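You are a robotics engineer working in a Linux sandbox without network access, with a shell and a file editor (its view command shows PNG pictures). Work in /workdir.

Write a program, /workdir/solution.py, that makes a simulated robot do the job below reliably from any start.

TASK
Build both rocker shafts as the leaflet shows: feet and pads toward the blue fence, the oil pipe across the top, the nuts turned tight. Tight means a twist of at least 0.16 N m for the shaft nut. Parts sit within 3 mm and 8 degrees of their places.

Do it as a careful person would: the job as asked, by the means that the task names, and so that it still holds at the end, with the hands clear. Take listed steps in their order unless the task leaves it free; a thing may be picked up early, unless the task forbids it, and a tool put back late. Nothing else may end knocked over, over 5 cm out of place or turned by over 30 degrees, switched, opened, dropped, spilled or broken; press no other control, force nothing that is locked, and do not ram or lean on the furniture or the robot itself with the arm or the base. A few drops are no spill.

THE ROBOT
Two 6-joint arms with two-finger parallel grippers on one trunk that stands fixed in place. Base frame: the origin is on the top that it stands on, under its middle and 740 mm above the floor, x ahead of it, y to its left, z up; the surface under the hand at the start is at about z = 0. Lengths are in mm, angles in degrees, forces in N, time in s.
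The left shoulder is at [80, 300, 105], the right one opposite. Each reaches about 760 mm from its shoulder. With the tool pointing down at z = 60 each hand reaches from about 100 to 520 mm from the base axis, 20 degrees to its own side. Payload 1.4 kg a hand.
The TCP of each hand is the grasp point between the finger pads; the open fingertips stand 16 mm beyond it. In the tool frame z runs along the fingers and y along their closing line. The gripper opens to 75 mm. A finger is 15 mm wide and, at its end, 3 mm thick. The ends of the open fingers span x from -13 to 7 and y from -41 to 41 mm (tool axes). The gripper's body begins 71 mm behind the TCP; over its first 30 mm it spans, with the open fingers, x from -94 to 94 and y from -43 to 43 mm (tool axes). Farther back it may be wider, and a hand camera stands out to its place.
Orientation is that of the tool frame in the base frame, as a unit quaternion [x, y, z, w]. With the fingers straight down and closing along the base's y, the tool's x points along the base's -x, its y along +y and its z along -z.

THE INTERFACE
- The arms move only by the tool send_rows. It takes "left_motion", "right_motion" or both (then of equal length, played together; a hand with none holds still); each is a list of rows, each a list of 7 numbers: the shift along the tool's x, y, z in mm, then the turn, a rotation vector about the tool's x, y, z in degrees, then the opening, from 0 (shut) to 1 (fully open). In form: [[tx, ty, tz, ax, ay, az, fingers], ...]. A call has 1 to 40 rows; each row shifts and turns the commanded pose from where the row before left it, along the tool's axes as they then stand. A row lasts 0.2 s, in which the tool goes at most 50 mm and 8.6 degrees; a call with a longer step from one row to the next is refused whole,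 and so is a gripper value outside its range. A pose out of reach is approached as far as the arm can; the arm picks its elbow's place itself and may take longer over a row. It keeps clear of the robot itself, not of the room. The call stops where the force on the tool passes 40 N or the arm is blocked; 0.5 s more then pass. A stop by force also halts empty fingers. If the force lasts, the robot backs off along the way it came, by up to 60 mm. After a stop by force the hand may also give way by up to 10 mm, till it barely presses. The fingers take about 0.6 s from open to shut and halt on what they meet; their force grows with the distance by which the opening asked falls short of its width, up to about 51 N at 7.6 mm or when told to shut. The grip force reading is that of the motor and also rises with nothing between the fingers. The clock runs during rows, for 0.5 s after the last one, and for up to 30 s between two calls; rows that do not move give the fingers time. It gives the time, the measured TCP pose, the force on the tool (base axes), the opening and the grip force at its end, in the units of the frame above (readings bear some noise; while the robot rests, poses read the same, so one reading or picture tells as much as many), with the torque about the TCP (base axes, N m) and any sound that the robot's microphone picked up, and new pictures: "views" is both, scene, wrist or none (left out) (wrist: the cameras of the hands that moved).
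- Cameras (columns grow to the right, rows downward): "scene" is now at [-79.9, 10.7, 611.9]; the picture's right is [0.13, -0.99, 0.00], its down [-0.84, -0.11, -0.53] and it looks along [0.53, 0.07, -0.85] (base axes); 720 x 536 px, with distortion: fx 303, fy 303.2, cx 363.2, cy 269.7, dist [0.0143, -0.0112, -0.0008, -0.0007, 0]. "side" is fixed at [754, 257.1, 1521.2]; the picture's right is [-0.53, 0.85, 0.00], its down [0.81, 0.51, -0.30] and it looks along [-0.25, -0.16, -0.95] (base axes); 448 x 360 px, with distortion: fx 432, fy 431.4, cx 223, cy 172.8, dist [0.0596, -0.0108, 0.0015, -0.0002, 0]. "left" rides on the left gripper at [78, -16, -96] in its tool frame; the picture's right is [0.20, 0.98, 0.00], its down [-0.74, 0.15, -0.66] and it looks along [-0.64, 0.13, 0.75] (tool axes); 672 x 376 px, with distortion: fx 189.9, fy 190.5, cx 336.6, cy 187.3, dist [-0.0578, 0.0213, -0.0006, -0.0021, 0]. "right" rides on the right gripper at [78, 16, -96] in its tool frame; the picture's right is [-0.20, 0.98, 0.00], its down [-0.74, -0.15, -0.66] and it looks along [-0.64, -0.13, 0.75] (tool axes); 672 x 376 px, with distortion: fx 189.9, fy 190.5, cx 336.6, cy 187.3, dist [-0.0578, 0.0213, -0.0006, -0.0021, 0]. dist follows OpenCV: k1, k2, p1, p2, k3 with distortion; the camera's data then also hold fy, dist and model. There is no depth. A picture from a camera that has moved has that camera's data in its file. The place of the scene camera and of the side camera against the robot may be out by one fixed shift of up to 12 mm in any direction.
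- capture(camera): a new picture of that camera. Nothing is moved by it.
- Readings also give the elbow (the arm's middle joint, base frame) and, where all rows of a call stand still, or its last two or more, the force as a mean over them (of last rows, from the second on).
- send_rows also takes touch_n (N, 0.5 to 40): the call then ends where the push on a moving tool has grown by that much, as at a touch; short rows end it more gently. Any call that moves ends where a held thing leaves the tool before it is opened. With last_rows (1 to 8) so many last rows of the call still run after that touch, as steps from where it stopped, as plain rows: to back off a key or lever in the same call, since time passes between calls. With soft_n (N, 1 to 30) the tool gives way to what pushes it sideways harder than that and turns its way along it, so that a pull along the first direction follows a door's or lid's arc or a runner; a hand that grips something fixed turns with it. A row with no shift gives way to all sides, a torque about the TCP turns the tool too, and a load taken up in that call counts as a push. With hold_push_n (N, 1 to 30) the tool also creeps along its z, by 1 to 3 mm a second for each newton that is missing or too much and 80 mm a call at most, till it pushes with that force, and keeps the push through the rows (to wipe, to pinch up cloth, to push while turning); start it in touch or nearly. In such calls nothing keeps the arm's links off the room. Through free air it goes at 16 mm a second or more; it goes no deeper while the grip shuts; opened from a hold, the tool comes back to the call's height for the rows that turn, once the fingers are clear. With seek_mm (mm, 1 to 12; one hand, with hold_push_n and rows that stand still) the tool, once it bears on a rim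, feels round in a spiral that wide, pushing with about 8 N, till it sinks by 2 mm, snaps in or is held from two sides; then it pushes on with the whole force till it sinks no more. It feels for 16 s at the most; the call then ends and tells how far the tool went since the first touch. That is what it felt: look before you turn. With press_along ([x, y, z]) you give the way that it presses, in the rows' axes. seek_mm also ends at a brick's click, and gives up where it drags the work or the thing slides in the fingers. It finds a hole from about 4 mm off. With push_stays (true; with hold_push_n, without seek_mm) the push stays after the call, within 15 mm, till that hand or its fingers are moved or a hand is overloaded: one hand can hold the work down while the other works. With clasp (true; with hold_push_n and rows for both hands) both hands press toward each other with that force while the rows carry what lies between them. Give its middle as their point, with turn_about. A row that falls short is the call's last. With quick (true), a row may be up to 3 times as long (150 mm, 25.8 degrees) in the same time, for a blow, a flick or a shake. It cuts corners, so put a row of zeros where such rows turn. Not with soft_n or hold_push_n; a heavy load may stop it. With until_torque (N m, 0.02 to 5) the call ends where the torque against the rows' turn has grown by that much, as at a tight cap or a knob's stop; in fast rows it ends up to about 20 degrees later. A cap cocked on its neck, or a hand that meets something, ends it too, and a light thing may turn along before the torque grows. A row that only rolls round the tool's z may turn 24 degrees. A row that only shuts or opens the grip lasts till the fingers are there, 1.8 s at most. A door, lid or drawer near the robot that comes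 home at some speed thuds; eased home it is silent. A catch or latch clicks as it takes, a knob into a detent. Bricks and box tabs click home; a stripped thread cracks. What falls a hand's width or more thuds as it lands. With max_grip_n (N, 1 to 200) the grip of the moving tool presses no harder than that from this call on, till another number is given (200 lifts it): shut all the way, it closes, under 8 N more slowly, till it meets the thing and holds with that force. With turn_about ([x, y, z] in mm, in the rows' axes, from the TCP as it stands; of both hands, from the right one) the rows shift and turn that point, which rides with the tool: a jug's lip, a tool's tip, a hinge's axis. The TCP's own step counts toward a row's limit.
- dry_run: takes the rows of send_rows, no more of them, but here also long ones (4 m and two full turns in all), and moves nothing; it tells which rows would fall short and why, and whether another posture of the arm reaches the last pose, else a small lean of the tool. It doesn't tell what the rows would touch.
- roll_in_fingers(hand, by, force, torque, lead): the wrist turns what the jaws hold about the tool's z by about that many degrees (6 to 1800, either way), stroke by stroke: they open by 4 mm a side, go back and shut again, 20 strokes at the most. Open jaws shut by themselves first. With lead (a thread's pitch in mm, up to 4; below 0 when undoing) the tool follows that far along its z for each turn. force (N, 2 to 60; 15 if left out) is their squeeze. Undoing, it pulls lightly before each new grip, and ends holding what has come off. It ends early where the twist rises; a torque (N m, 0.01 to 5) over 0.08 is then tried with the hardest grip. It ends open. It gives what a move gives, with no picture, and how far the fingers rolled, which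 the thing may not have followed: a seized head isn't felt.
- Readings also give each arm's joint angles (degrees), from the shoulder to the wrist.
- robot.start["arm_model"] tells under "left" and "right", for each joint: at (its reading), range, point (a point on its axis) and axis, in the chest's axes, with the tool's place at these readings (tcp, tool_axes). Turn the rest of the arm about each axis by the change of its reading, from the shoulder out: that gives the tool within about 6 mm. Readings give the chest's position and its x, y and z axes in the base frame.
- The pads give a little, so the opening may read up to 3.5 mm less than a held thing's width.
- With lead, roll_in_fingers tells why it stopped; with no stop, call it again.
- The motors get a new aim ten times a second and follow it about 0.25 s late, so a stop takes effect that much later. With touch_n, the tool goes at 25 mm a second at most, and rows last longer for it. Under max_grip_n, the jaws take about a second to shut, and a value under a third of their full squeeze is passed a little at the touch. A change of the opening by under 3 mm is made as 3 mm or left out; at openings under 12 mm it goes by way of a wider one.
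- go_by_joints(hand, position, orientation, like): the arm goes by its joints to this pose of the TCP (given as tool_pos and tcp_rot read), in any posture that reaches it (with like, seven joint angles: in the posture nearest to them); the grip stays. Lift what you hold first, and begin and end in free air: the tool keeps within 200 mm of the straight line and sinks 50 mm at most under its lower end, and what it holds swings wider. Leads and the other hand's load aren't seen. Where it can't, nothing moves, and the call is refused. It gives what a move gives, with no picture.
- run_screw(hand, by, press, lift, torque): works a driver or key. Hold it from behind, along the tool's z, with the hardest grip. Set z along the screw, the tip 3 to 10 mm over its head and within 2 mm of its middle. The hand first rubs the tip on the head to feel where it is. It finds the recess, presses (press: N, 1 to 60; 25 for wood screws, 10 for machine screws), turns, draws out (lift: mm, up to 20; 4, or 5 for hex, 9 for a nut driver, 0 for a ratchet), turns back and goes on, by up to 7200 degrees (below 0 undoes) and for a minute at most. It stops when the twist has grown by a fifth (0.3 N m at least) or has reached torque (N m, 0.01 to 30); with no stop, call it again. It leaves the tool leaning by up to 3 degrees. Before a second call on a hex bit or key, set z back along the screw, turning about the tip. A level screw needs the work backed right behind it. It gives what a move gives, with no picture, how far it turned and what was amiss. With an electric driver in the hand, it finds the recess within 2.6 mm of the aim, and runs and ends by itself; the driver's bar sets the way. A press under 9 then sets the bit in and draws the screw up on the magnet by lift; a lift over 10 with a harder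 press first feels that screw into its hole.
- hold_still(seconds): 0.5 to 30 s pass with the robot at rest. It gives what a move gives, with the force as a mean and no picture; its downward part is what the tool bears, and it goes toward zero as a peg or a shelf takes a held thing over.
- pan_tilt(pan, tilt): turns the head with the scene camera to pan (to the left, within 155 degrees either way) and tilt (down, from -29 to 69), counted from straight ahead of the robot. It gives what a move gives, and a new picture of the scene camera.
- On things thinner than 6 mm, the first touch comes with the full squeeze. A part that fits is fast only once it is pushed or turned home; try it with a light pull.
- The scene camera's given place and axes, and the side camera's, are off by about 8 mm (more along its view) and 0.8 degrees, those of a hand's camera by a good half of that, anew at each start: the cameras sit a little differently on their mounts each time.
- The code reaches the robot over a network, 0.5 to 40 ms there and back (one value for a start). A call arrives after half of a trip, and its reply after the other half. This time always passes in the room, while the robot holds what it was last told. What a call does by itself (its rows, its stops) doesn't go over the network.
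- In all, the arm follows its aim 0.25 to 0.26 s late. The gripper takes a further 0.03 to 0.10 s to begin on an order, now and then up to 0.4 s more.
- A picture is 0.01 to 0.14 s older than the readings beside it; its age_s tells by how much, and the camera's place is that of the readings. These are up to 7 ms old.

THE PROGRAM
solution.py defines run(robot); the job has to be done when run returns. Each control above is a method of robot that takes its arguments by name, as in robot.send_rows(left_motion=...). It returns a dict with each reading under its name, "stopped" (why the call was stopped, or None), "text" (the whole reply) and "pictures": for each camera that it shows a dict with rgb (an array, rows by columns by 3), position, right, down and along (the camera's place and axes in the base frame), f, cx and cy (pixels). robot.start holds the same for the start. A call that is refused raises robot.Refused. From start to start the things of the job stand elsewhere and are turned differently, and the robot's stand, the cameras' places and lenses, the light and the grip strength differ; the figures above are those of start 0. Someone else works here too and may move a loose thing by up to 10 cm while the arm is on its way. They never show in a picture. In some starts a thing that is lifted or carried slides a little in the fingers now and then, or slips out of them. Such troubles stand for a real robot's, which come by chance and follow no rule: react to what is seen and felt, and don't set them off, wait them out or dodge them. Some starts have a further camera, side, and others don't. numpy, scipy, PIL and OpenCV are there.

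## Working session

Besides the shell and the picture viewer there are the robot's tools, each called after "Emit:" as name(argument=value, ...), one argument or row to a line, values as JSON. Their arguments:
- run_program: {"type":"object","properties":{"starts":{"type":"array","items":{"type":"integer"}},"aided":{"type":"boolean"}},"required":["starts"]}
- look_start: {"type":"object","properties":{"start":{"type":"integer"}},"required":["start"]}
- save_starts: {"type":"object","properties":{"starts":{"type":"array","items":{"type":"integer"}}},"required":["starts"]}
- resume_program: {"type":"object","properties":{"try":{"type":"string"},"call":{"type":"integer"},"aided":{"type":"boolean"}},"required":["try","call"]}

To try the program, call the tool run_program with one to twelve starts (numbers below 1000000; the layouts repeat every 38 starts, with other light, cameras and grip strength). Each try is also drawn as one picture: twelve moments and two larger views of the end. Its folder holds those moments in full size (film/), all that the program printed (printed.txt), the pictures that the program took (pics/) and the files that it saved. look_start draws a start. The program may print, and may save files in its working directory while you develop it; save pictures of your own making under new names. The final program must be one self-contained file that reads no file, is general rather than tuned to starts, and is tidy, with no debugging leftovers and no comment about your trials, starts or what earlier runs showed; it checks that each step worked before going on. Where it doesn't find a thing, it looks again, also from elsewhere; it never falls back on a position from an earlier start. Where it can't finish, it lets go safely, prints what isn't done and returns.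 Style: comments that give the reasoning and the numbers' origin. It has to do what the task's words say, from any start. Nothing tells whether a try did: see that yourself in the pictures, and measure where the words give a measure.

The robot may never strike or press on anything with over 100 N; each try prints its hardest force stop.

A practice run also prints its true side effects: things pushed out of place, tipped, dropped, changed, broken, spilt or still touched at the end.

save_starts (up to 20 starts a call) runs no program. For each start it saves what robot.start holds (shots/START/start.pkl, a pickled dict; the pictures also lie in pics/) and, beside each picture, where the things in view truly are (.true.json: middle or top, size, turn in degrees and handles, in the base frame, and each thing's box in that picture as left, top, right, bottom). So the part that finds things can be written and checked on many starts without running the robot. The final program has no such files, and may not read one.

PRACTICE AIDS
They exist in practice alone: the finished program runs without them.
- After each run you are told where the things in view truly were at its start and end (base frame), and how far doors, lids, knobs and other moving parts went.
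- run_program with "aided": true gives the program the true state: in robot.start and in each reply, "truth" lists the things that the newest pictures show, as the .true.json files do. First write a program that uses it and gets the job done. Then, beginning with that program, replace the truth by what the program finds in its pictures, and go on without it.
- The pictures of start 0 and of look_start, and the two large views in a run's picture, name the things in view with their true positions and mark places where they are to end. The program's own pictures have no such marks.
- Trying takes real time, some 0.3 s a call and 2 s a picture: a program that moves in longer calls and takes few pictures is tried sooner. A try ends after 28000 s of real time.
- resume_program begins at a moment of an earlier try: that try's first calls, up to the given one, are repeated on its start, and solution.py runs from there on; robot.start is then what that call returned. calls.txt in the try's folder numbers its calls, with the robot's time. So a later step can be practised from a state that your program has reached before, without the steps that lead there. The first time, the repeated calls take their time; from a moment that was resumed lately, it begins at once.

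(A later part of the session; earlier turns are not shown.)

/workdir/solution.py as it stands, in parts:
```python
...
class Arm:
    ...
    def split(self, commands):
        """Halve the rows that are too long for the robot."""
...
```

Emit:
run_program(
  starts=[532,533,534,535,536,537,538,539,540,541,542,543],
)

```text
start 532: the program ran to its end; ended at 2175 s after 927 calls; force stops 0; side effects: none; picture: runs/047_start532/film.png
truly, at the start (base frame, mm): shaft pedestal middle [134.0, -130.0, 11.0], turned -16.0 degrees; thrust washer middle [450.0, -127.0, 14.0], turned -90.0 degrees; inlet rocker middle [592.0, -18.0, 8.0], turned 168.0 degrees; spacer sleeve middle [536.0, -386.0, 12.0], turned -102.0 degrees; inlet rocker middle [264.0, 412.0, 8.0], turned 99.0 degrees; thrust washer middle [450.0, -189.0, 14.0], turned -90.0 degrees; shaft pedestal middle [183.0, -224.0, 11.0], turned -79.0 degrees; shaft pedestal middle [553.0, -175.0, 11.0], turned 27.0 degrees; thrust washer middle [450.0, -251.0, 14.0], turned -90.0 degrees; exhaust rocker middle [99.0, 154.0, 8.0], turned 36.0 degrees; spacer sleeve middle [372.0, -162.0, 12.0], turned 86.0 degrees; exhaust rocker middle [279.0, 248.0, 8.0], turned 47.0 degrees; thrust washer middle [450.0, -313.0, 14.0], turned -90.0 degrees; shaft pedestal middle [282.0, -332.0, 11.0], turned -14.0 degrees; oil pipe middle [170.0, -12.0, 12.0], turned 139.0 degrees; shaft nut middle [523.0, 48.0, 8.0], turned -61.0 degrees
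truly, at the end (base frame, mm): shaft pedestal middle [366.0, 115.0, 51.0], turned -89.0 degrees; thrust washer middle [360.0, 115.0, 64.0], turned -121.0 degrees; inlet rocker middle [361.0, 124.0, 114.0], turned -90.0 degrees; spacer sleeve middle [360.0, -15.0, 94.0], turned -88.0 degrees; inlet rocker middle [361.0, 123.0, 74.0], turned -90.0 degrees; thrust washer middle [360.0, -15.0, 64.0], turned -75.0 degrees; shaft pedestal middle [366.0, 115.0, 137.0], turned -91.0 degrees; shaft pedestal middle [366.0, -15.0, 137.0], turned -91.0 degrees; thrust washer middle [360.0, 115.0, 124.0], turned -45.0 degrees; exhaust rocker middle [361.0, -11.0, 114.0], turned -91.0 degrees; spacer sleeve middle [360.0, 115.0, 94.0], turned 96.0 degrees; exhaust rocker middle [361.0, -11.0, 74.0], turned -90.0 degrees; thrust washer middle [360.0, -15.0, 124.0], turned -46.0 degrees; shaft pedestal middle [366.0, -15.0, 51.0], turned -90.0 degrees; oil pipe middle [359.0, 49.0, 161.0], turned 90.0 degrees; shaft nut middle [360.0, 115.0, 166.0], turned -20.0 degrees
A nut is tight, at 0.46 N m.
A nut is tight, at 0.50 N m.

start 533: the program ran to its end; ended at 2490 s after 1037 calls; force stops 0; side effects: none; picture: runs/047_start533/film.png
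truly, at the start (base frame, mm): shaft pedestal middle [263.0, 140.0, 11.0], turned 119.0 degrees; thrust washer middle [450.0, -127.0, 14.0], turned -90.0 degrees; inlet rocker middle [271.0, 421.0, 8.0], turned -134.0 degrees; spacer sleeve middle [117.0, -102.0, 12.0], turned 88.0 degrees; inlet rocker middle [526.0, 52.0, 8.0], turned 22.0 degrees; thrust washer middle [450.0, -189.0, 14.0], turned -90.0 degrees; shaft pedestal middle [347.0, -238.0, 11.0], turned -149.0 degrees; shaft pedestal middle [234.0, -265.0, 11.0], turned -22.0 degrees; thrust washer middle [450.0, -251.0, 14.0], turned -90.0 degrees; exhaust rocker middle [126.0, 75.0, 8.0], turned 126.0 degrees; spacer sleeve middle [659.0, -108.0, 12.0], turned 68.0 degrees; exhaust rocker middle [290.0, 287.0, 8.0], turned 167.0 degrees; thrust washer middle [450.0, -313.0, 14.0], turned -90.0 degrees; shaft pedestal middle [605.0, -270.0, 11.0], turned -88.0 degrees; oil pipe middle [264.0, -35.0, 12.0], turned 70.0 degrees; shaft nut middle [490.0, -49.0, 8.0], turned 14.0 degrees
truly, at the end (base frame, mm): shaft pedestal middle [366.0, 115.0, 137.0], turned -90.0 degrees; thrust washer middle [360.0, -15.0, 124.0], turned -60.0 degrees; inlet rocker middle [361.0, 123.0, 74.0], turned -90.0 degrees; spacer sleeve middle [360.0, 115.0, 94.0], turned -121.0 degrees; inlet rocker middle [361.0, 124.0, 114.0], turned -90.0 degrees; thrust washer middle [360.0, 115.0, 124.0], turned -45.0 degrees; shaft pedestal middle [366.0, 115.0, 51.0], turned -91.0 degrees; shaft pedestal middle [366.0, -15.0, 137.0], turned -91.0 degrees; thrust washer middle [360.0, -15.0, 64.0], turned -75.0 degrees; exhaust rocker middle [361.0, -11.0, 74.0], turned -90.0 degrees; spacer sleeve middle [360.0, -15.0,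 94.0], turned 38.0 degrees; exhaust rocker middle [361.0, -11.0, 114.0], turned -90.0 degrees; shaft pedestal middle [366.0, -15.0, 51.0], turned -89.0 degrees; oil pipe middle [359.0, 50.0, 161.0], turned 90.0 degrees; shaft nut middle [360.0, 115.0, 166.0], turned -141.0 degrees; shaft nut middle [360.0, -15.0, 166.0], turned -136.0 degrees
Trying again, as the left arm was stopped: stopped in row 7 (left hand): the held thing left the tool; the commanded pose is now the measured one.
Trying again, as the left arm was stopped: stopped in row 8 (left hand): the held thing left the tool; the commanded pose is now the measured one.
A nut is tight, at 0.55 N m.
A nut is tight, at 0.44 N m.

start 534: the program ran to its end; ended at 2413 s after 1001 calls; force stops 0; side effects: none; picture: runs/047_start534/film.png
truly, at the start (base frame, mm): shaft pedestal middle [302.0, -296.0, 11.0], turned -113.0 degrees; thrust washer middle [450.0, -77.0, 14.0], turned -90.0 degrees; inlet rocker middle [440.0, 323.0, 8.0], turned -178.0 degrees; spacer sleeve middle [290.0, -173.0, 12.0], turned 61.0 degrees; inlet rocker middle [200.0, 313.0, 8.0], turned -136.0 degrees; thrust washer middle [450.0, -139.0, 14.0], turned -90.0 degrees; shaft pedestal middle [383.0, -270.0, 11.0], turned -56.0 degrees; shaft pedestal middle [194.0, -43.0, 11.0], turned -10.0 degrees; thrust washer middle [450.0, -201.0, 14.0], turned -90.0 degrees; exhaust rocker middle [253.0, 445.0, 8.0], turned -44.0 degrees; spacer sleeve middle [513.0, -313.0, 12.0], turned 132.0 degrees; exhaust rocker middle [357.0, 559.0, 8.0], turned 70.0 degrees; thrust washer middle [450.0, -263.0, 14.0], turned -90.0 degrees; shaft pedestal middle [552.0, 52.0, 11.0], turned 132.0 degrees; oil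 pipe middle [216.0, 142.0, 12.0], turned 130.0 degrees; shaft nut middle [540.0, 221.0, 8.0], turned 177.0 degrees
truly, at the end (base frame, mm): shaft pedestal middle [366.0, 165.0, 137.0], turned -91.0 degrees; thrust washer middle [360.0, 165.0, 124.0], turned -180.0 degrees; inlet rocker middle [361.0, 173.0, 114.0], turned -90.0 degrees; spacer sleeve middle [360.0, 165.0, 94.0], turned 157.0 degrees; inlet rocker middle [362.0, 173.0, 74.0], turned -91.0 degrees; thrust washer middle [360.0, 165.0, 64.0], turned -135.0 degrees; shaft pedestal middle [366.0, 165.0, 51.0], turned -90.0 degrees; shaft pedestal middle [366.0, 35.0, 51.0], turned -92.0 degrees; thrust washer middle [360.0, 35.0, 124.0], turned -45.0 degrees; exhaust rocker middle [361.0, 40.0, 114.0], turned -89.0 degrees; spacer sleeve middle [360.0, 35.0, 94.0], turned 171.0 degrees; exhaust rocker middle [361.0, 39.0, 74.0], turned -90.0 degrees; thrust washer middle [360.0, 35.0, 64.0], turned -75.0 degrees; shaft pedestal middle [366.0, 35.0, 137.0], turned -89.0 degrees; oil pipe middle [359.0, 99.0, 161.0], turned 90.0 degrees; shaft nut middle [360.0, 35.0, 166.0], turned 163.0 degrees
Trying again, as the left arm was stopped: stopped in row 35 (left hand): the held thing left the tool; the commanded pose is now the measured one.
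A nut is tight, at 0.47 N m.
A nut is tight, at 0.47 N m.

start 535: the program ran to its end; ended at 2067 s after 904 calls; force stops 0; side effects: none; picture: runs/047_start535/film.png
truly, at the start (base frame, mm): shaft pedestal middle [572.0, 79.0, 11.0], turned -39.0 degrees; thrust washer middle [450.0, -27.0, 14.0], turned -90.0 degrees; inlet rocker middle [338.0, 327.0, 8.0], turned -158.0 degrees; spacer sleeve middle [517.0, -100.0, 12.0], turned -35.0 degrees; inlet rocker middle [492.0, 556.0, 8.0], turned -114.0 degrees; thrust washer middle [450.0, -89.0, 14.0], turned -90.0 degrees; shaft pedestal middle [401.0, -279.0, 11.0], turned 78.0 degrees; shaft pedestal middle [177.0, 266.0, 11.0], turned -151.0 degrees; thrust washer middle [450.0, -151.0, 14.0], turned -90.0 degrees; exhaust rocker middle [221.0, 472.0, 8.0], turned 84.0 degrees; spacer sleeve middle [358.0, -120.0, 12.0], turned -93.0 degrees; exhaust rocker middle [338.0, 466.0, 8.0], turned -29.0 degrees; thrust washer middle [450.0, -213.0, 14.0], turned -90.0 degrees; shaft pedestal middle [245.0, -159.0, 11.0], turned -90.0 degrees; oil pipe middle [124.0, -13.0, 12.0], turned 98.0 degrees; shaft nut middle [430.0, 364.0, 8.0], turned -129.0 degrees
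truly, at the end (base frame, mm): shaft pedestal middle [366.0, 85.0, 51.0], turned -90.0 degrees; thrust washer middle [360.0, 85.0, 64.0], turned -135.0 degrees; inlet rocker middle [361.0, 223.0, 114.0], turned -89.0 degrees; spacer sleeve middle [360.0, 85.0, 94.0], turned -66.0 degrees; inlet rocker middle [362.0, 223.0, 74.0], turned -91.0 degrees; thrust washer middle [360.0, 215.0, 64.0], turned -104.0 degrees; shaft pedestal middle [366.0, 215.0, 137.0], turned -90.0 degrees; shaft pedestal middle [366.0, 85.0, 137.0], turned -91.0 degrees; thrust washer middle [360.0, 215.0, 124.0], turned -76.0 degrees; exhaust rocker middle [361.0, 90.0, 114.0], turned -89.0 degrees; spacer sleeve middle [360.0, 215.0, 94.0], turned -18.0 degrees; exhaust rocker middle [361.0, 89.0, 74.0], turned -90.0 degrees; thrust washer middle [360.0, 85.0, 124.0], turned -45.0 degrees; shaft pedestal middle [366.0, 215.0, 51.0], turned -91.0 degrees; oil pipe middle [360.0, 150.0, 161.0], turned 89.0 degrees; shaft nut middle [360.0, 215.0, 166.0], turned 158.0 degrees
A nut is tight, at 0.51 N m.
A nut is tight, at 0.52 N m.

start 536: the program ran to its end; ended at 2314 s after 975 calls; force stops 0; side effects: none; picture: runs/047_start536/film.png
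truly, at the start (base frame, mm): shaft pedestal middle [197.0, 67.0, 11.0], turned 57.0 degrees; thrust washer middle [450.0, -27.0, 14.0], turned -90.0 degrees; inlet rocker middle [280.0, 355.0, 8.0], turned -86.0 degrees; spacer sleeve middle [338.0, -102.0, 12.0], turned 155.0 degrees; inlet rocker middle [160.0, 270.0, 8.0], turned 80.0 degrees; thrust washer middle [450.0, -89.0, 14.0], turned -90.0 degrees; shaft pedestal middle [454.0, -338.0, 11.0], turned -110.0 degrees; shaft pedestal middle [378.0, -258.0, 11.0], turned 94.0 degrees; thrust washer middle [450.0, -151.0, 14.0], turned -90.0 degrees; exhaust rocker middle [480.0, 387.0, 8.0], turned 44.0 degrees; spacer sleeve middle [277.0, -48.0, 12.0], turned 70.0 degrees; exhaust rocker middle [180.0, 495.0, 8.0], turned -16.0 degrees; thrust washer middle [450.0, -213.0, 14.0], turned -90.0 degrees; shaft pedestal middle [551.0, 68.0, 11.0], turned -55.0 degrees; oil pipe middle [507.0, 207.0, 12.0], turned 32.0 degrees; shaft nut middle [247.0, 264.0, 8.0], turned 72.0 degrees
truly, at the end (base frame, mm): shaft pedestal middle [366.0, 85.0, 137.0], turned -92.0 degrees; thrust washer middle [360.0, 215.0, 64.0], turned -121.0 degrees; inlet rocker middle [362.0, 223.0, 74.0], turned -92.0 degrees; spacer sleeve middle [360.0, 215.0, 94.0], turned 146.0 degrees; inlet rocker middle [361.0, 224.0, 114.0], turned -90.0 degrees; thrust washer middle [360.0, 85.0, 64.0], turned -106.0 degrees; shaft pedestal middle [366.0, 85.0, 51.0], turned -89.0 degrees; shaft pedestal middle [366.0, 215.0, 137.0], turned -92.0 degrees; thrust washer middle [360.0, 215.0, 124.0], turned -90.0 degrees; exhaust rocker middle [361.0, 89.0, 74.0], turned -92.0 degrees; spacer sleeve middle [360.0, 85.0, 94.0], turned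 57.0 degrees; exhaust rocker middle [361.0, 89.0, 114.0], turned -89.0 degrees; thrust washer middle [360.0, 85.0, 124.0], turned -44.0 degrees; shaft pedestal middle [366.0, 215.0, 51.0], turned -91.0 degrees; oil pipe middle [360.0, 150.0, 161.0], turned -91.0 degrees; shaft nut middle [360.0, 85.0, 166.0], turned -19.0 degrees
Trying again, as the exhaust rocker isn't where it was.
A nut is tight, at 0.41 N m.
A nut is tight, at 0.47 N m.

start 537: the program ran to its end; ended at 2493 s after 1057 calls; force stops 0; side effects: none; picture: runs/047_start537/film.png
truly, at the start (base frame, mm): shaft pedestal middle [179.0, 216.0, 11.0], turned 5.0 degrees; thrust washer middle [450.0, -27.0, 14.0], turned -90.0 degrees; inlet rocker middle [401.0, 626.0, 8.0], turned 128.0 degrees; spacer sleeve middle [510.0, -54.0, 12.0], turned -67.0 degrees; inlet rocker middle [433.0, 300.0, 8.0], turned 11.0 degrees; thrust washer middle [450.0, -89.0, 14.0], turned -90.0 degrees; shaft pedestal middle [471.0, -312.0, 11.0], turned -103.0 degrees; shaft pedestal middle [240.0, 110.0, 11.0], turned 2.0 degrees; thrust washer middle [450.0, -151.0, 14.0], turned -90.0 degrees; exhaust rocker middle [274.0, 246.0, 8.0], turned -131.0 degrees; spacer sleeve middle [580.0, -153.0, 12.0], turned 153.0 degrees; exhaust rocker middle [320.0, 434.0, 8.0], turned -118.0 degrees; thrust washer middle [450.0, -213.0, 14.0], turned -90.0 degrees; shaft pedestal middle [328.0, -157.0, 11.0], turned -101.0 degrees; oil pipe middle [169.0, -66.0, 12.0], turned 105.0 degrees; shaft nut middle [470.0, 191.0, 8.0], turned -107.0 degrees
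truly, at the end (base frame, mm): shaft pedestal middle [366.0, 85.0, 51.0], turned -90.0 degrees; thrust washer middle [360.0, 215.0, 64.0], turned -104.0 degrees; inlet rocker middle [361.0, 223.0, 74.0], turned -91.0 degrees; spacer sleeve middle [360.0, 215.0, 94.0], turned -81.0 degrees; inlet rocker middle [361.0, 223.0, 114.0], turned -90.0 degrees; thrust washer middle [360.0, 85.0, 64.0], turned -104.0 degrees; shaft pedestal middle [366.0, 85.0, 137.0], turned -89.0 degrees; shaft pedestal middle [366.0, 215.0, 137.0], turned -90.0 degrees; thrust washer middle [360.0, 215.0, 124.0], turned -90.0 degrees; exhaust rocker middle [361.0, 89.0, 74.0], turned -92.0 degrees; spacer sleeve middle [360.0, 85.0, 94.0], turned 138.0 degrees; exhaust rocker middle [361.0, 89.0, 114.0], turned -86.0 degrees; thrust washer middle [360.0, 85.0, 124.0], turned -45.0 degrees; shaft pedestal middle [366.0, 215.0, 51.0], turned -89.0 degrees; oil pipe middle [359.0, 150.0, 161.0], turned 90.0 degrees; shaft nut middle [360.0, 215.0, 166.0], turned -80.0 degrees
A nut is tight, at 0.56 N m.
Trying again, as the fingers met something beside the nut.
A nut is tight, at 0.43 N m.

start 538: the program ran to its end; ended at 2251 s after 999 calls; force stops 0; side effects: none; picture: runs/047_start538/film.png
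truly, at the start (base frame, mm): shaft pedestal middle [361.0, -141.0, 11.0], turned 85.0 degrees; thrust washer middle [450.0, -127.0, 14.0], turned -90.0 degrees; inlet rocker middle [166.0, 104.0, 8.0], turned -42.0 degrees; spacer sleeve middle [419.0, -389.0, 12.0], turned -114.0 degrees; inlet rocker middle [540.0, 57.0, 8.0], turned 9.0 degrees; thrust washer middle [450.0, -189.0, 14.0], turned -90.0 degrees; shaft pedestal middle [187.0, -26.0, 11.0], turned -15.0 degrees; shaft pedestal middle [330.0, -351.0, 11.0], turned 70.0 degrees; thrust washer middle [450.0, -251.0, 14.0], turned -90.0 degrees; exhaust rocker middle [472.0, 359.0, 8.0], turned 57.0 degrees; spacer sleeve middle [143.0, -237.0, 12.0], turned -35.0 degrees; exhaust rocker middle [373.0, 244.0, 8.0], turned 79.0 degrees; thrust washer middle [450.0, -313.0, 14.0], turned -90.0 degrees; shaft pedestal middle [243.0, -135.0, 11.0], turned 178.0 degrees; oil pipe middle [268.0, 55.0, 12.0], turned -80.0 degrees; shaft nut middle [474.0, 228.0, 8.0], turned 14.0 degrees
truly, at the end (base frame, mm): shaft pedestal middle [366.0, 115.0, 137.0], turned -90.0 degrees; thrust washer middle [360.0, -15.0, 124.0], turned -61.0 degrees; inlet rocker middle [361.0, 123.0, 74.0], turned -91.0 degrees; spacer sleeve middle [360.0, -15.0, 94.0], turned -100.0 degrees; inlet rocker middle [361.0, 124.0, 114.0], turned -89.0 degrees; thrust washer middle [360.0, 115.0, 64.0], turned -60.0 degrees; shaft pedestal middle [366.0, -15.0, 51.0], turned -89.0 degrees; shaft pedestal middle [366.0, -15.0, 137.0], turned -91.0 degrees; thrust washer middle [360.0, -15.0, 64.0], turned -76.0 degrees; exhaust rocker middle [361.0, -10.0, 114.0], turned -89.0 degrees; spacer sleeve middle [360.0, 115.0, 94.0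], turned 40.0 degrees; exhaust rocker middle [361.0, -11.0, 74.0], turned -90.0 degrees; thrust washer middle [360.0, 115.0, 124.0], turned -120.0 degrees; shaft pedestal middle [366.0, 115.0, 51.0], turned -90.0 degrees; oil pipe middle [360.0, 50.0, 161.0], turned -91.0 degrees; shaft nut middle [360.0, -15.0, 166.0], turned -79.0 degrees
A nut is tight, at 0.52 N m.
A nut is tight, at 0.49 N m.

start 539: the program ran to its end; ended at 2212 s after 924 calls; force stops 0; side effects: none; picture: runs/047_start539/film.png
truly, at the start (base frame, mm): shaft pedestal middle [172.0, -50.0, 11.0], turned 52.0 degrees; thrust washer middle [400.0, -77.0, 14.0], turned -90.0 degrees; inlet rocker middle [87.0, 465.0, 8.0], turned -74.0 degrees; spacer sleeve middle [102.0, -114.0, 12.0], turned -163.0 degrees; inlet rocker middle [322.0, 377.0, 8.0], turned 132.0 degrees; thrust washer middle [400.0, -139.0, 14.0], turned -90.0 degrees; shaft pedestal middle [474.0, 134.0, 11.0], turned -78.0 degrees; shaft pedestal middle [218.0, -338.0, 11.0], turned -63.0 degrees; thrust washer middle [400.0, -201.0, 14.0], turned -90.0 degrees; exhaust rocker middle [162.0, 236.0, 8.0], turned -100.0 degrees; spacer sleeve middle [464.0, -168.0, 12.0], turned 115.0 degrees; exhaust rocker middle [449.0, 536.0, 8.0], turned -60.0 degrees; thrust washer middle [400.0, -263.0, 14.0], turned -90.0 degrees; shaft pedestal middle [337.0, -378.0, 11.0], turned 167.0 degrees; oil pipe middle [493.0, -25.0, 12.0], turned -101.0 degrees; shaft nut middle [247.0, 261.0, 8.0], turned -3.0 degrees
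truly, at the end (base frame, mm): shaft pedestal middle [316.0, 35.0, 51.0], turned -91.0 degrees; thrust washer middle [310.0, 165.0, 124.0], turned -165.0 degrees; inlet rocker middle [311.0, 173.0, 114.0], turned -90.0 degrees; spacer sleeve middle [310.0, 165.0, 94.0], turned -12.0 degrees; inlet rocker middle [311.0, 173.0, 74.0], turned -90.0 degrees; thrust washer middle [310.0, 35.0, 124.0], turned -45.0 degrees; shaft pedestal middle [316.0, 165.0, 137.0], turned -88.0 degrees; shaft pedestal middle [316.0, 35.0, 137.0], turned -91.0 degrees; thrust washer middle [310.0, 165.0, 64.0], turned -45.0 degrees; exhaust rocker middle [311.0, 39.0, 114.0], turned -92.0 degrees; spacer sleeve middle [310.0, 35.0, 94.0], turned 145.0 degrees; exhaust rocker middle [311.0, 39.0, 74.0], turned -89.0 degrees; thrust washer middle [310.0, 35.0, 64.0], turned -76.0 degrees; shaft pedestal middle [316.0, 165.0, 51.0], turned -91.0 degrees; oil pipe middle [310.0, 100.0, 161.0], turned -91.0 degrees; shaft nut middle [310.0, 35.0, 166.0], turned -17.0 degrees
A nut is tight, at 0.52 N m.
A nut is tight, at 0.54 N m.

start 540: the program ran to its end; ended at 2265 s after 1005 calls; force stops 0; side effects: none; picture: runs/047_start540/film.png
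truly, at the start (base frame, mm): shaft pedestal middle [377.0, -64.0, 11.0], turned -180.0 degrees; thrust washer middle [450.0, -27.0, 14.0], turned -90.0 degrees; inlet rocker middle [179.0, 355.0, 8.0], turned 129.0 degrees; spacer sleeve middle [274.0, 6.0, 12.0], turned -40.0 degrees; inlet rocker middle [555.0, 165.0, 8.0], turned -158.0 degrees; thrust washer middle [450.0, -89.0, 14.0], turned -90.0 degrees; shaft pedestal middle [166.0, -9.0, 11.0], turned 116.0 degrees; shaft pedestal middle [276.0, 210.0, 11.0], turned -36.0 degrees; thrust washer middle [450.0, -151.0, 14.0], turned -90.0 degrees; exhaust rocker middle [425.0, 533.0, 8.0], turned 89.0 degrees; spacer sleeve middle [604.0, -35.0, 12.0], turned -116.0 degrees; exhaust rocker middle [115.0, 512.0, 8.0], turned -130.0 degrees; thrust washer middle [450.0, -213.0, 14.0], turned -90.0 degrees; shaft pedestal middle [275.0, -145.0, 11.0], turned -110.0 degrees; oil pipe middle [436.0, 360.0, 12.0], turned 159.0 degrees; shaft nut middle [174.0, 180.0, 8.0], turned -102.0 degrees
truly, at the end (base frame, mm): shaft pedestal middle [366.0, 85.0, 137.0], turned -90.0 degrees; thrust washer middle [360.0, 215.0, 64.0], turned -121.0 degrees; inlet rocker middle [361.0, 223.0, 114.0], turned -89.0 degrees; spacer sleeve middle [360.0, 215.0, 94.0], turned -55.0 degrees; inlet rocker middle [361.0, 223.0, 74.0], turned -91.0 degrees; thrust washer middle [360.0, 85.0, 64.0], turned -105.0 degrees; shaft pedestal middle [366.0, 215.0, 51.0], turned -90.0 degrees; shaft pedestal middle [366.0, 215.0, 137.0], turned -90.0 degrees; thrust washer middle [360.0, 215.0, 124.0], turned -136.0 degrees; exhaust rocker middle [361.0, 89.0, 74.0], turned -90.0 degrees; spacer sleeve middle [360.0, 85.0, 94.0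], turned -101.0 degrees; exhaust rocker middle [361.0, 89.0, 114.0], turned -89.0 degrees; thrust washer middle [360.0, 85.0, 124.0], turned -46.0 degrees; shaft pedestal middle [366.0, 85.0, 51.0], turned -89.0 degrees; oil pipe middle [360.0, 150.0, 161.0], turned 89.0 degrees; shaft nut middle [360.0, 215.0, 166.0], turned 100.0 degrees
A nut is tight, at 0.50 N m.
A nut is tight, at 0.46 N m.

start 541: the program ran to its end; ended at 2413 s after 1023 calls; force stops 0; side effects: none; picture: runs/047_start541/film.png
truly, at the start (base frame, mm): shaft pedestal middle [524.0, -395.0, 11.0], turned -137.0 degrees; thrust washer middle [450.0, -127.0, 14.0], turned -90.0 degrees; inlet rocker middle [465.0, 263.0, 8.0], turned 93.0 degrees; spacer sleeve middle [231.0, -39.0, 12.0], turned 160.0 degrees; inlet rocker middle [506.0, 152.0, 8.0], turned -25.0 degrees; thrust washer middle [450.0, -189.0, 14.0], turned -90.0 degrees; shaft pedestal middle [589.0, -109.0, 11.0], turned 124.0 degrees; shaft pedestal middle [293.0, -217.0, 11.0], turned 34.0 degrees; thrust washer middle [450.0, -251.0, 14.0], turned -90.0 degrees; exhaust rocker middle [282.0, 482.0, 8.0], turned 88.0 degrees; spacer sleeve middle [392.0, -171.0, 12.0], turned 6.0 degrees; exhaust rocker middle [230.0, 268.0, 8.0], turned 82.0 degrees; thrust washer middle [450.0, -313.0, 14.0], turned -90.0 degrees; shaft pedestal middle [152.0, -154.0, 11.0], turned -168.0 degrees; oil pipe middle [175.0, 70.0, 12.0], turned 49.0 degrees; shaft nut middle [393.0, 345.0, 8.0], turned 18.0 degrees
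truly, at the end (base frame, mm): shaft pedestal middle [366.0, -15.0, 51.0], turned -90.0 degrees; thrust washer middle [360.0, -15.0, 64.0], turned -91.0 degrees; inlet rocker middle [361.0, 123.0, 74.0], turned -90.0 degrees; spacer sleeve middle [360.0, 115.0, 94.0], turned 146.0 degrees; inlet rocker middle [361.0, 123.0, 114.0], turned -90.0 degrees; thrust washer middle [360.0, 115.0, 64.0], turned -45.0 degrees; shaft pedestal middle [366.0, -15.0, 137.0], turned -91.0 degrees; shaft pedestal middle [366.0, 115.0, 137.0], turned -91.0 degrees; thrust washer middle [360.0, 115.0, 124.0], turned -60.0 degrees; exhaust rocker middle [362.0, -11.0, 74.0], turned -92.0 degrees; spacer sleeve middle [360.0, -15.0, 94.0], turned 21.0 degrees; exhaust rocker middle [361.0, -11.0, 114.0], turned -93.0 degrees; thrust washer middle [360.0, -15.0, 124.0], turned -45.0 degrees; shaft pedestal middle [366.0, 115.0, 51.0], turned -91.0 degrees; oil pipe middle [359.0, 50.0, 161.0], turned 90.0 degrees; shaft nut middle [360.0, 115.0, 166.0], turned -80.0 degrees
Trying again, as the left arm was stopped: stopped in row 8 (left hand): the held thing left the tool; the commanded pose is now the measured one.
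A nut is tight, at 0.52 N m.
A nut is tight, at 0.41 N m.

start 542: the program ran to its end; ended at 2256 s after 920 calls; force stops 0; side effects: none; picture: runs/047_start542/film.png
truly, at the start (base frame, mm): shaft pedestal middle [576.0, -238.0, 11.0], turned 154.0 degrees; thrust washer middle [400.0, -177.0, 14.0], turned -90.0 degrees; inlet rocker middle [123.0, 179.0, 8.0], turned -159.0 degrees; spacer sleeve middle [309.0, -315.0, 12.0], turned 95.0 degrees; inlet rocker middle [439.0, 117.0, 8.0], turned -89.0 degrees; thrust washer middle [400.0, -239.0, 14.0], turned -90.0 degrees; shaft pedestal middle [222.0, -173.0, 11.0], turned -147.0 degrees; shaft pedestal middle [390.0, -449.0, 11.0], turned -119.0 degrees; thrust washer middle [400.0, -301.0, 14.0], turned -90.0 degrees; exhaust rocker middle [136.0, 16.0, 8.0], turned 101.0 degrees; spacer sleeve middle [309.0, -177.0, 12.0], turned 73.0 degrees; exhaust rocker middle [436.0, 236.0, 8.0], turned 24.0 degrees; thrust washer middle [400.0, -363.0, 14.0], turned -90.0 degrees; shaft pedestal middle [477.0, -155.0, 11.0], turned -158.0 degrees; oil pipe middle [486.0, -4.0, 12.0], turned 167.0 degrees; shaft nut middle [451.0, 322.0, 8.0], turned -53.0 degrees
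truly, at the end (base frame, mm): shaft pedestal middle [316.0, -65.0, 137.0], turned -88.0 degrees; thrust washer middle [310.0, 65.0, 124.0], turned -121.0 degrees; inlet rocker middle [311.0, 73.0, 114.0], turned -90.0 degrees; spacer sleeve middle [310.0, -65.0, 94.0], turned -160.0 degrees; inlet rocker middle [311.0, 73.0, 74.0], turned -90.0 degrees; thrust washer middle [310.0, -65.0, 64.0], turned -74.0 degrees; shaft pedestal middle [316.0, 65.0, 51.0], turned -89.0 degrees; shaft pedestal middle [316.0, 65.0, 137.0], turned -88.0 degrees; thrust washer middle [310.0, 65.0, 64.0], turned -136.0 degrees; exhaust rocker middle [311.0, -60.0, 114.0], turned -89.0 degrees; spacer sleeve middle [310.0, 65.0, 94.0], turned 18.0 degrees; exhaust rocker middle [311.0, -61.0, 74.0], turned -90.0 degrees; thrust washer middle [310.0, -65.0, 124.0], turned -120.0 degrees; shaft pedestal middle [316.0, -65.0, 51.0], turned -89.0 degrees; oil pipe middle [310.0, 1.0, 161.0], turned -90.0 degrees; shaft nut middle [310.0, 65.0, 166.0], turned -81.0 degrees
Trying again, as the pedestal isn't where it was.
A nut is tight, at 0.55 N m.
A nut is tight, at 0.54 N m.

start 543: the program ran to its end; ended at 3490 s after 1312 calls; force stops 0; side effects: none; picture: runs/047_start543/film.png
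truly, at the start (base frame, mm): shaft pedestal middle [128.0, -19.0, 11.0], turned -32.0 degrees; thrust washer middle [370.0, 158.0, 14.0], turned -135.0 degrees; inlet rocker middle [775.0, 584.0, 8.0], turned -14.0 degrees; spacer sleeve middle [143.0, 237.0, 12.0], turned -176.0 degrees; inlet rocker middle [333.0, 614.0, 8.0], turned -94.0 degrees; thrust washer middle [326.0, 114.0, 14.0], turned -135.0 degrees; shaft pedestal middle [506.0, 213.0, 11.0], turned -173.0 degrees; shaft pedestal middle [251.0, 345.0, 11.0], turned 120.0 degrees; thrust washer middle [282.0, 70.0, 14.0], turned -135.0 degrees; exhaust rocker middle [392.0, 496.0, 8.0], turned 115.0 degrees; spacer sleeve middle [337.0, 401.0, 12.0], turned -92.0 degrees; exhaust rocker middle [582.0, 513.0, 8.0], turned 125.0 degrees; thrust washer middle [238.0, 26.0, 14.0], turned -135.0 degrees; shaft pedestal middle [189.0, 446.0, 11.0], turned 168.0 degrees; oil pipe middle [266.0, 498.0, 12.0], turned -32.0 degrees; shaft nut middle [613.0, 561.0, 8.0], turned 51.0 degrees
truly, at the end (base frame, mm): shaft pedestal middle [482.0, 388.0, 51.0], turned -136.0 degrees; thrust washer middle [477.0, 392.0, 64.0], turned 179.0 degrees; inlet rocker middle [484.0, 397.0, 114.0], turned -135.0 degrees; spacer sleeve middle [385.0, 301.0, 94.0], turned -162.0 degrees; inlet rocker middle [484.0, 397.0, 74.0], turned -136.0 degrees; thrust washer middle [478.0, 393.0, 124.0], turned -150.0 degrees; shaft pedestal middle [390.0, 296.0, 137.0], turned -135.0 degrees; shaft pedestal middle [390.0, 296.0, 51.0], turned -134.0 degrees; thrust washer middle [385.0, 301.0, 124.0], turned -166.0 degrees; exhaust rocker middle [389.0, 303.0, 74.0], turned -134.0 degrees; spacer sleeve middle [477.0, 393.0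, 94.0], turned -110.0 degrees; exhaust rocker middle [389.0, 303.0, 114.0], turned -135.0 degrees; thrust washer middle [386.0, 301.0, 64.0], turned 165.0 degrees; shaft pedestal middle [482.0, 388.0, 137.0], turned -135.0 degrees; oil pipe middle [431.0, 348.0, 161.0], turned 45.0 degrees; shaft nut middle [477.0, 392.0, 166.0], turned -4.0 degrees
Trying again, as no inlet rocker is in sight.
Trying again, as no inlet rocker is in sight.
A nut is tight, at 0.47 N m.
A nut is tight, at 0.41 N m.
```

```bash
cd /workdir; cp solution.py dev/good_047.py; rm -rf dev/src_047; cp -r src dev/src_047; ls runs/047_start543/film; python - <<'EOF'
import cv2,glob,numpy as np
im=cv2.imread('/workdir/runs/047_start543/film.png'); print(im.shape)
for s in (532,533): print([f.split('/')[-1] for f in sorted(glob.glob('/workdir/runs/047_start%d/pics/*.png'%s),key=lambda f:int(f.split('/')[-1].split('_')[0]))[-6:]])
EOF
```

```text
00_0s.png
01_73s.png
02_217s.png
03_551s.png
04_949s.png
05_1093s.png
06_1463s.png
07_1646s.png
08_2179s.png
09_2684s.png
10_3136s.png
11_3490s.png
(1000, 1280, 3)
['948_right.png', '960_right.png', '974_right.png', '976_right.png', '978_right.png', '980_right.png']
['1058_right.png', '1077_right.png', '1088_right.png', '1090_right.png', '1092_right.png', '1094_right.png']
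```

View /workdir/runs/047_start543/film.png

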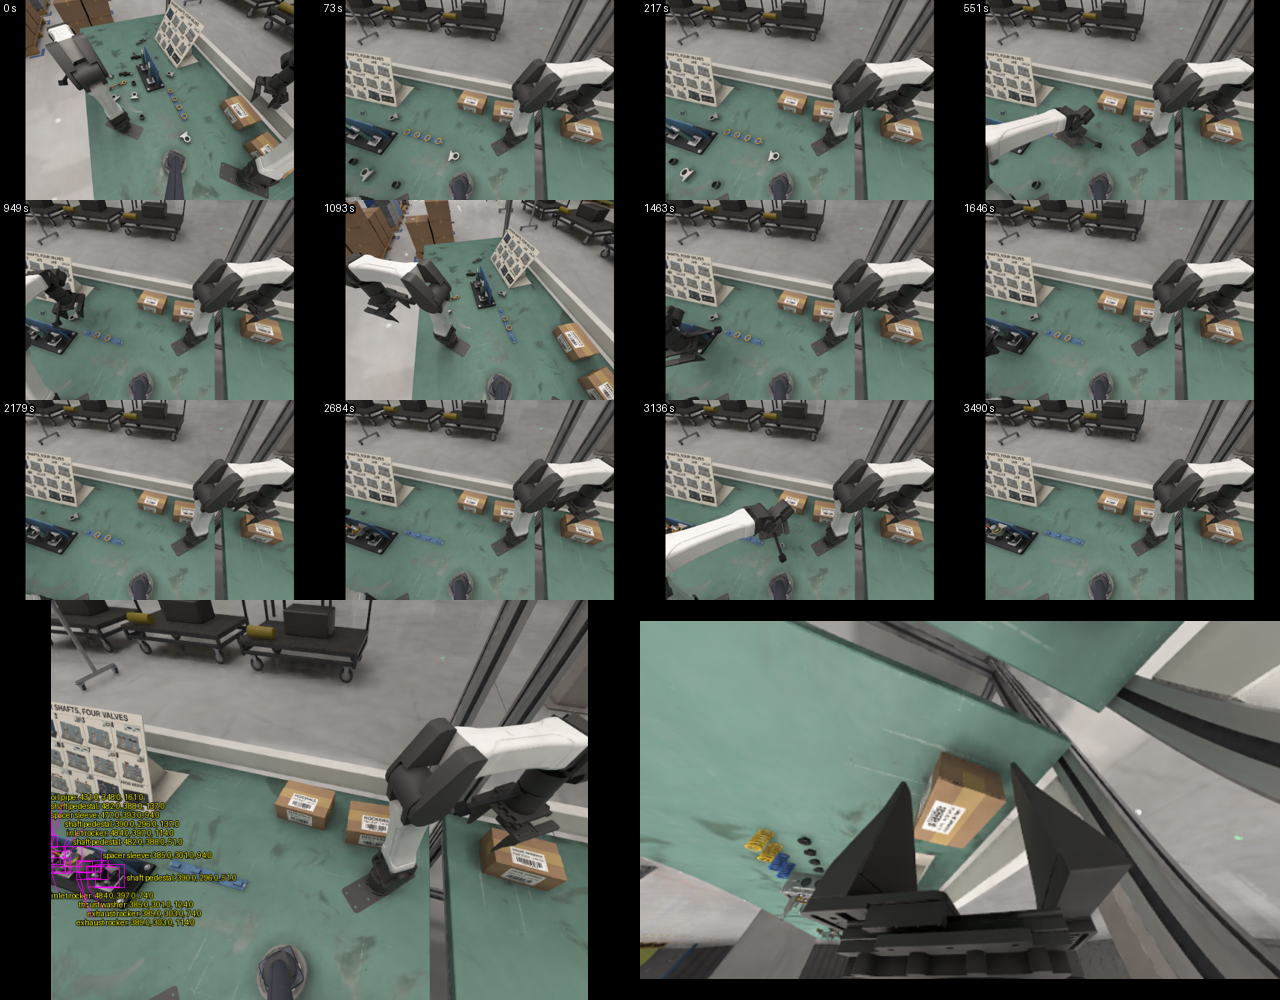

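```bash
cd /workdir/dev; cat > last.py <<'EOF'
"""Last hand picture of each try of a batch, upright."""
import cv2,glob,numpy as np,sys
out=[]
for d in sorted(glob.glob('/workdir/runs/%s_*'%sys.argv[1])):
    f=sorted(glob.glob(d+'/pics/*.png'),key=lambda f:int(f.split('/')[-1].split('_')[0]))[int(sys.argv[2]) if len(sys.argv)>2 else -1]
    im=cv2.imread(f)[::-1,::-1][90:376,136:536].copy(); cv2.putText(im,d[-3:],(3,16),0,0.6,(0,255,255),2); out.append(im)
out+=[0*out[0]]*(-len(out)%4)
cv2.imwrite('/workdir/v/m.png',np.vstack([np.hstack(out[i:i+4]) for i in range(0,len(out),4)]))
EOF
python last.py 047
```

```text
(no output)
```

View /workdir/v/m.png

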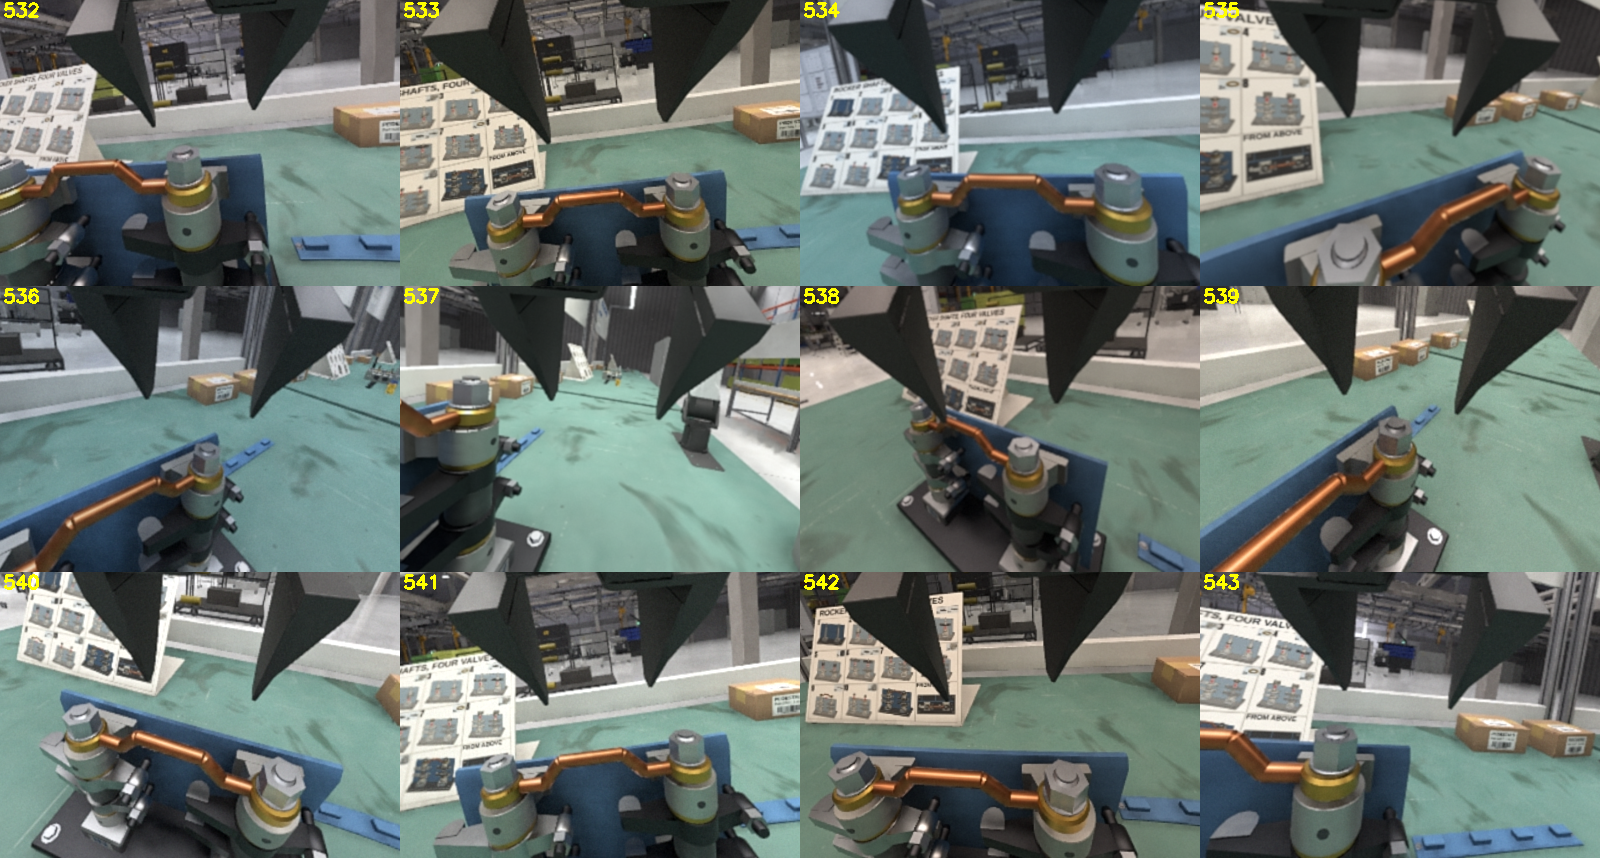

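```bash
cd /workdir/dev; python - <<'EOF'
import cv2,glob,numpy as np
out=[]
for s in (536,539):
    fs=sorted(glob.glob('/workdir/runs/047_start%d/pics/*.png'%s),key=lambda f:int(f.split('/')[-1].split('_')[0]))
    out.append(np.hstack([cv2.imread(f)[::-1,::-1] for f in (fs[-4],fs[-2])]))
cv2.imwrite('/workdir/v/m.png',np.vstack(out))
EOF
```

```text
(no output)
```

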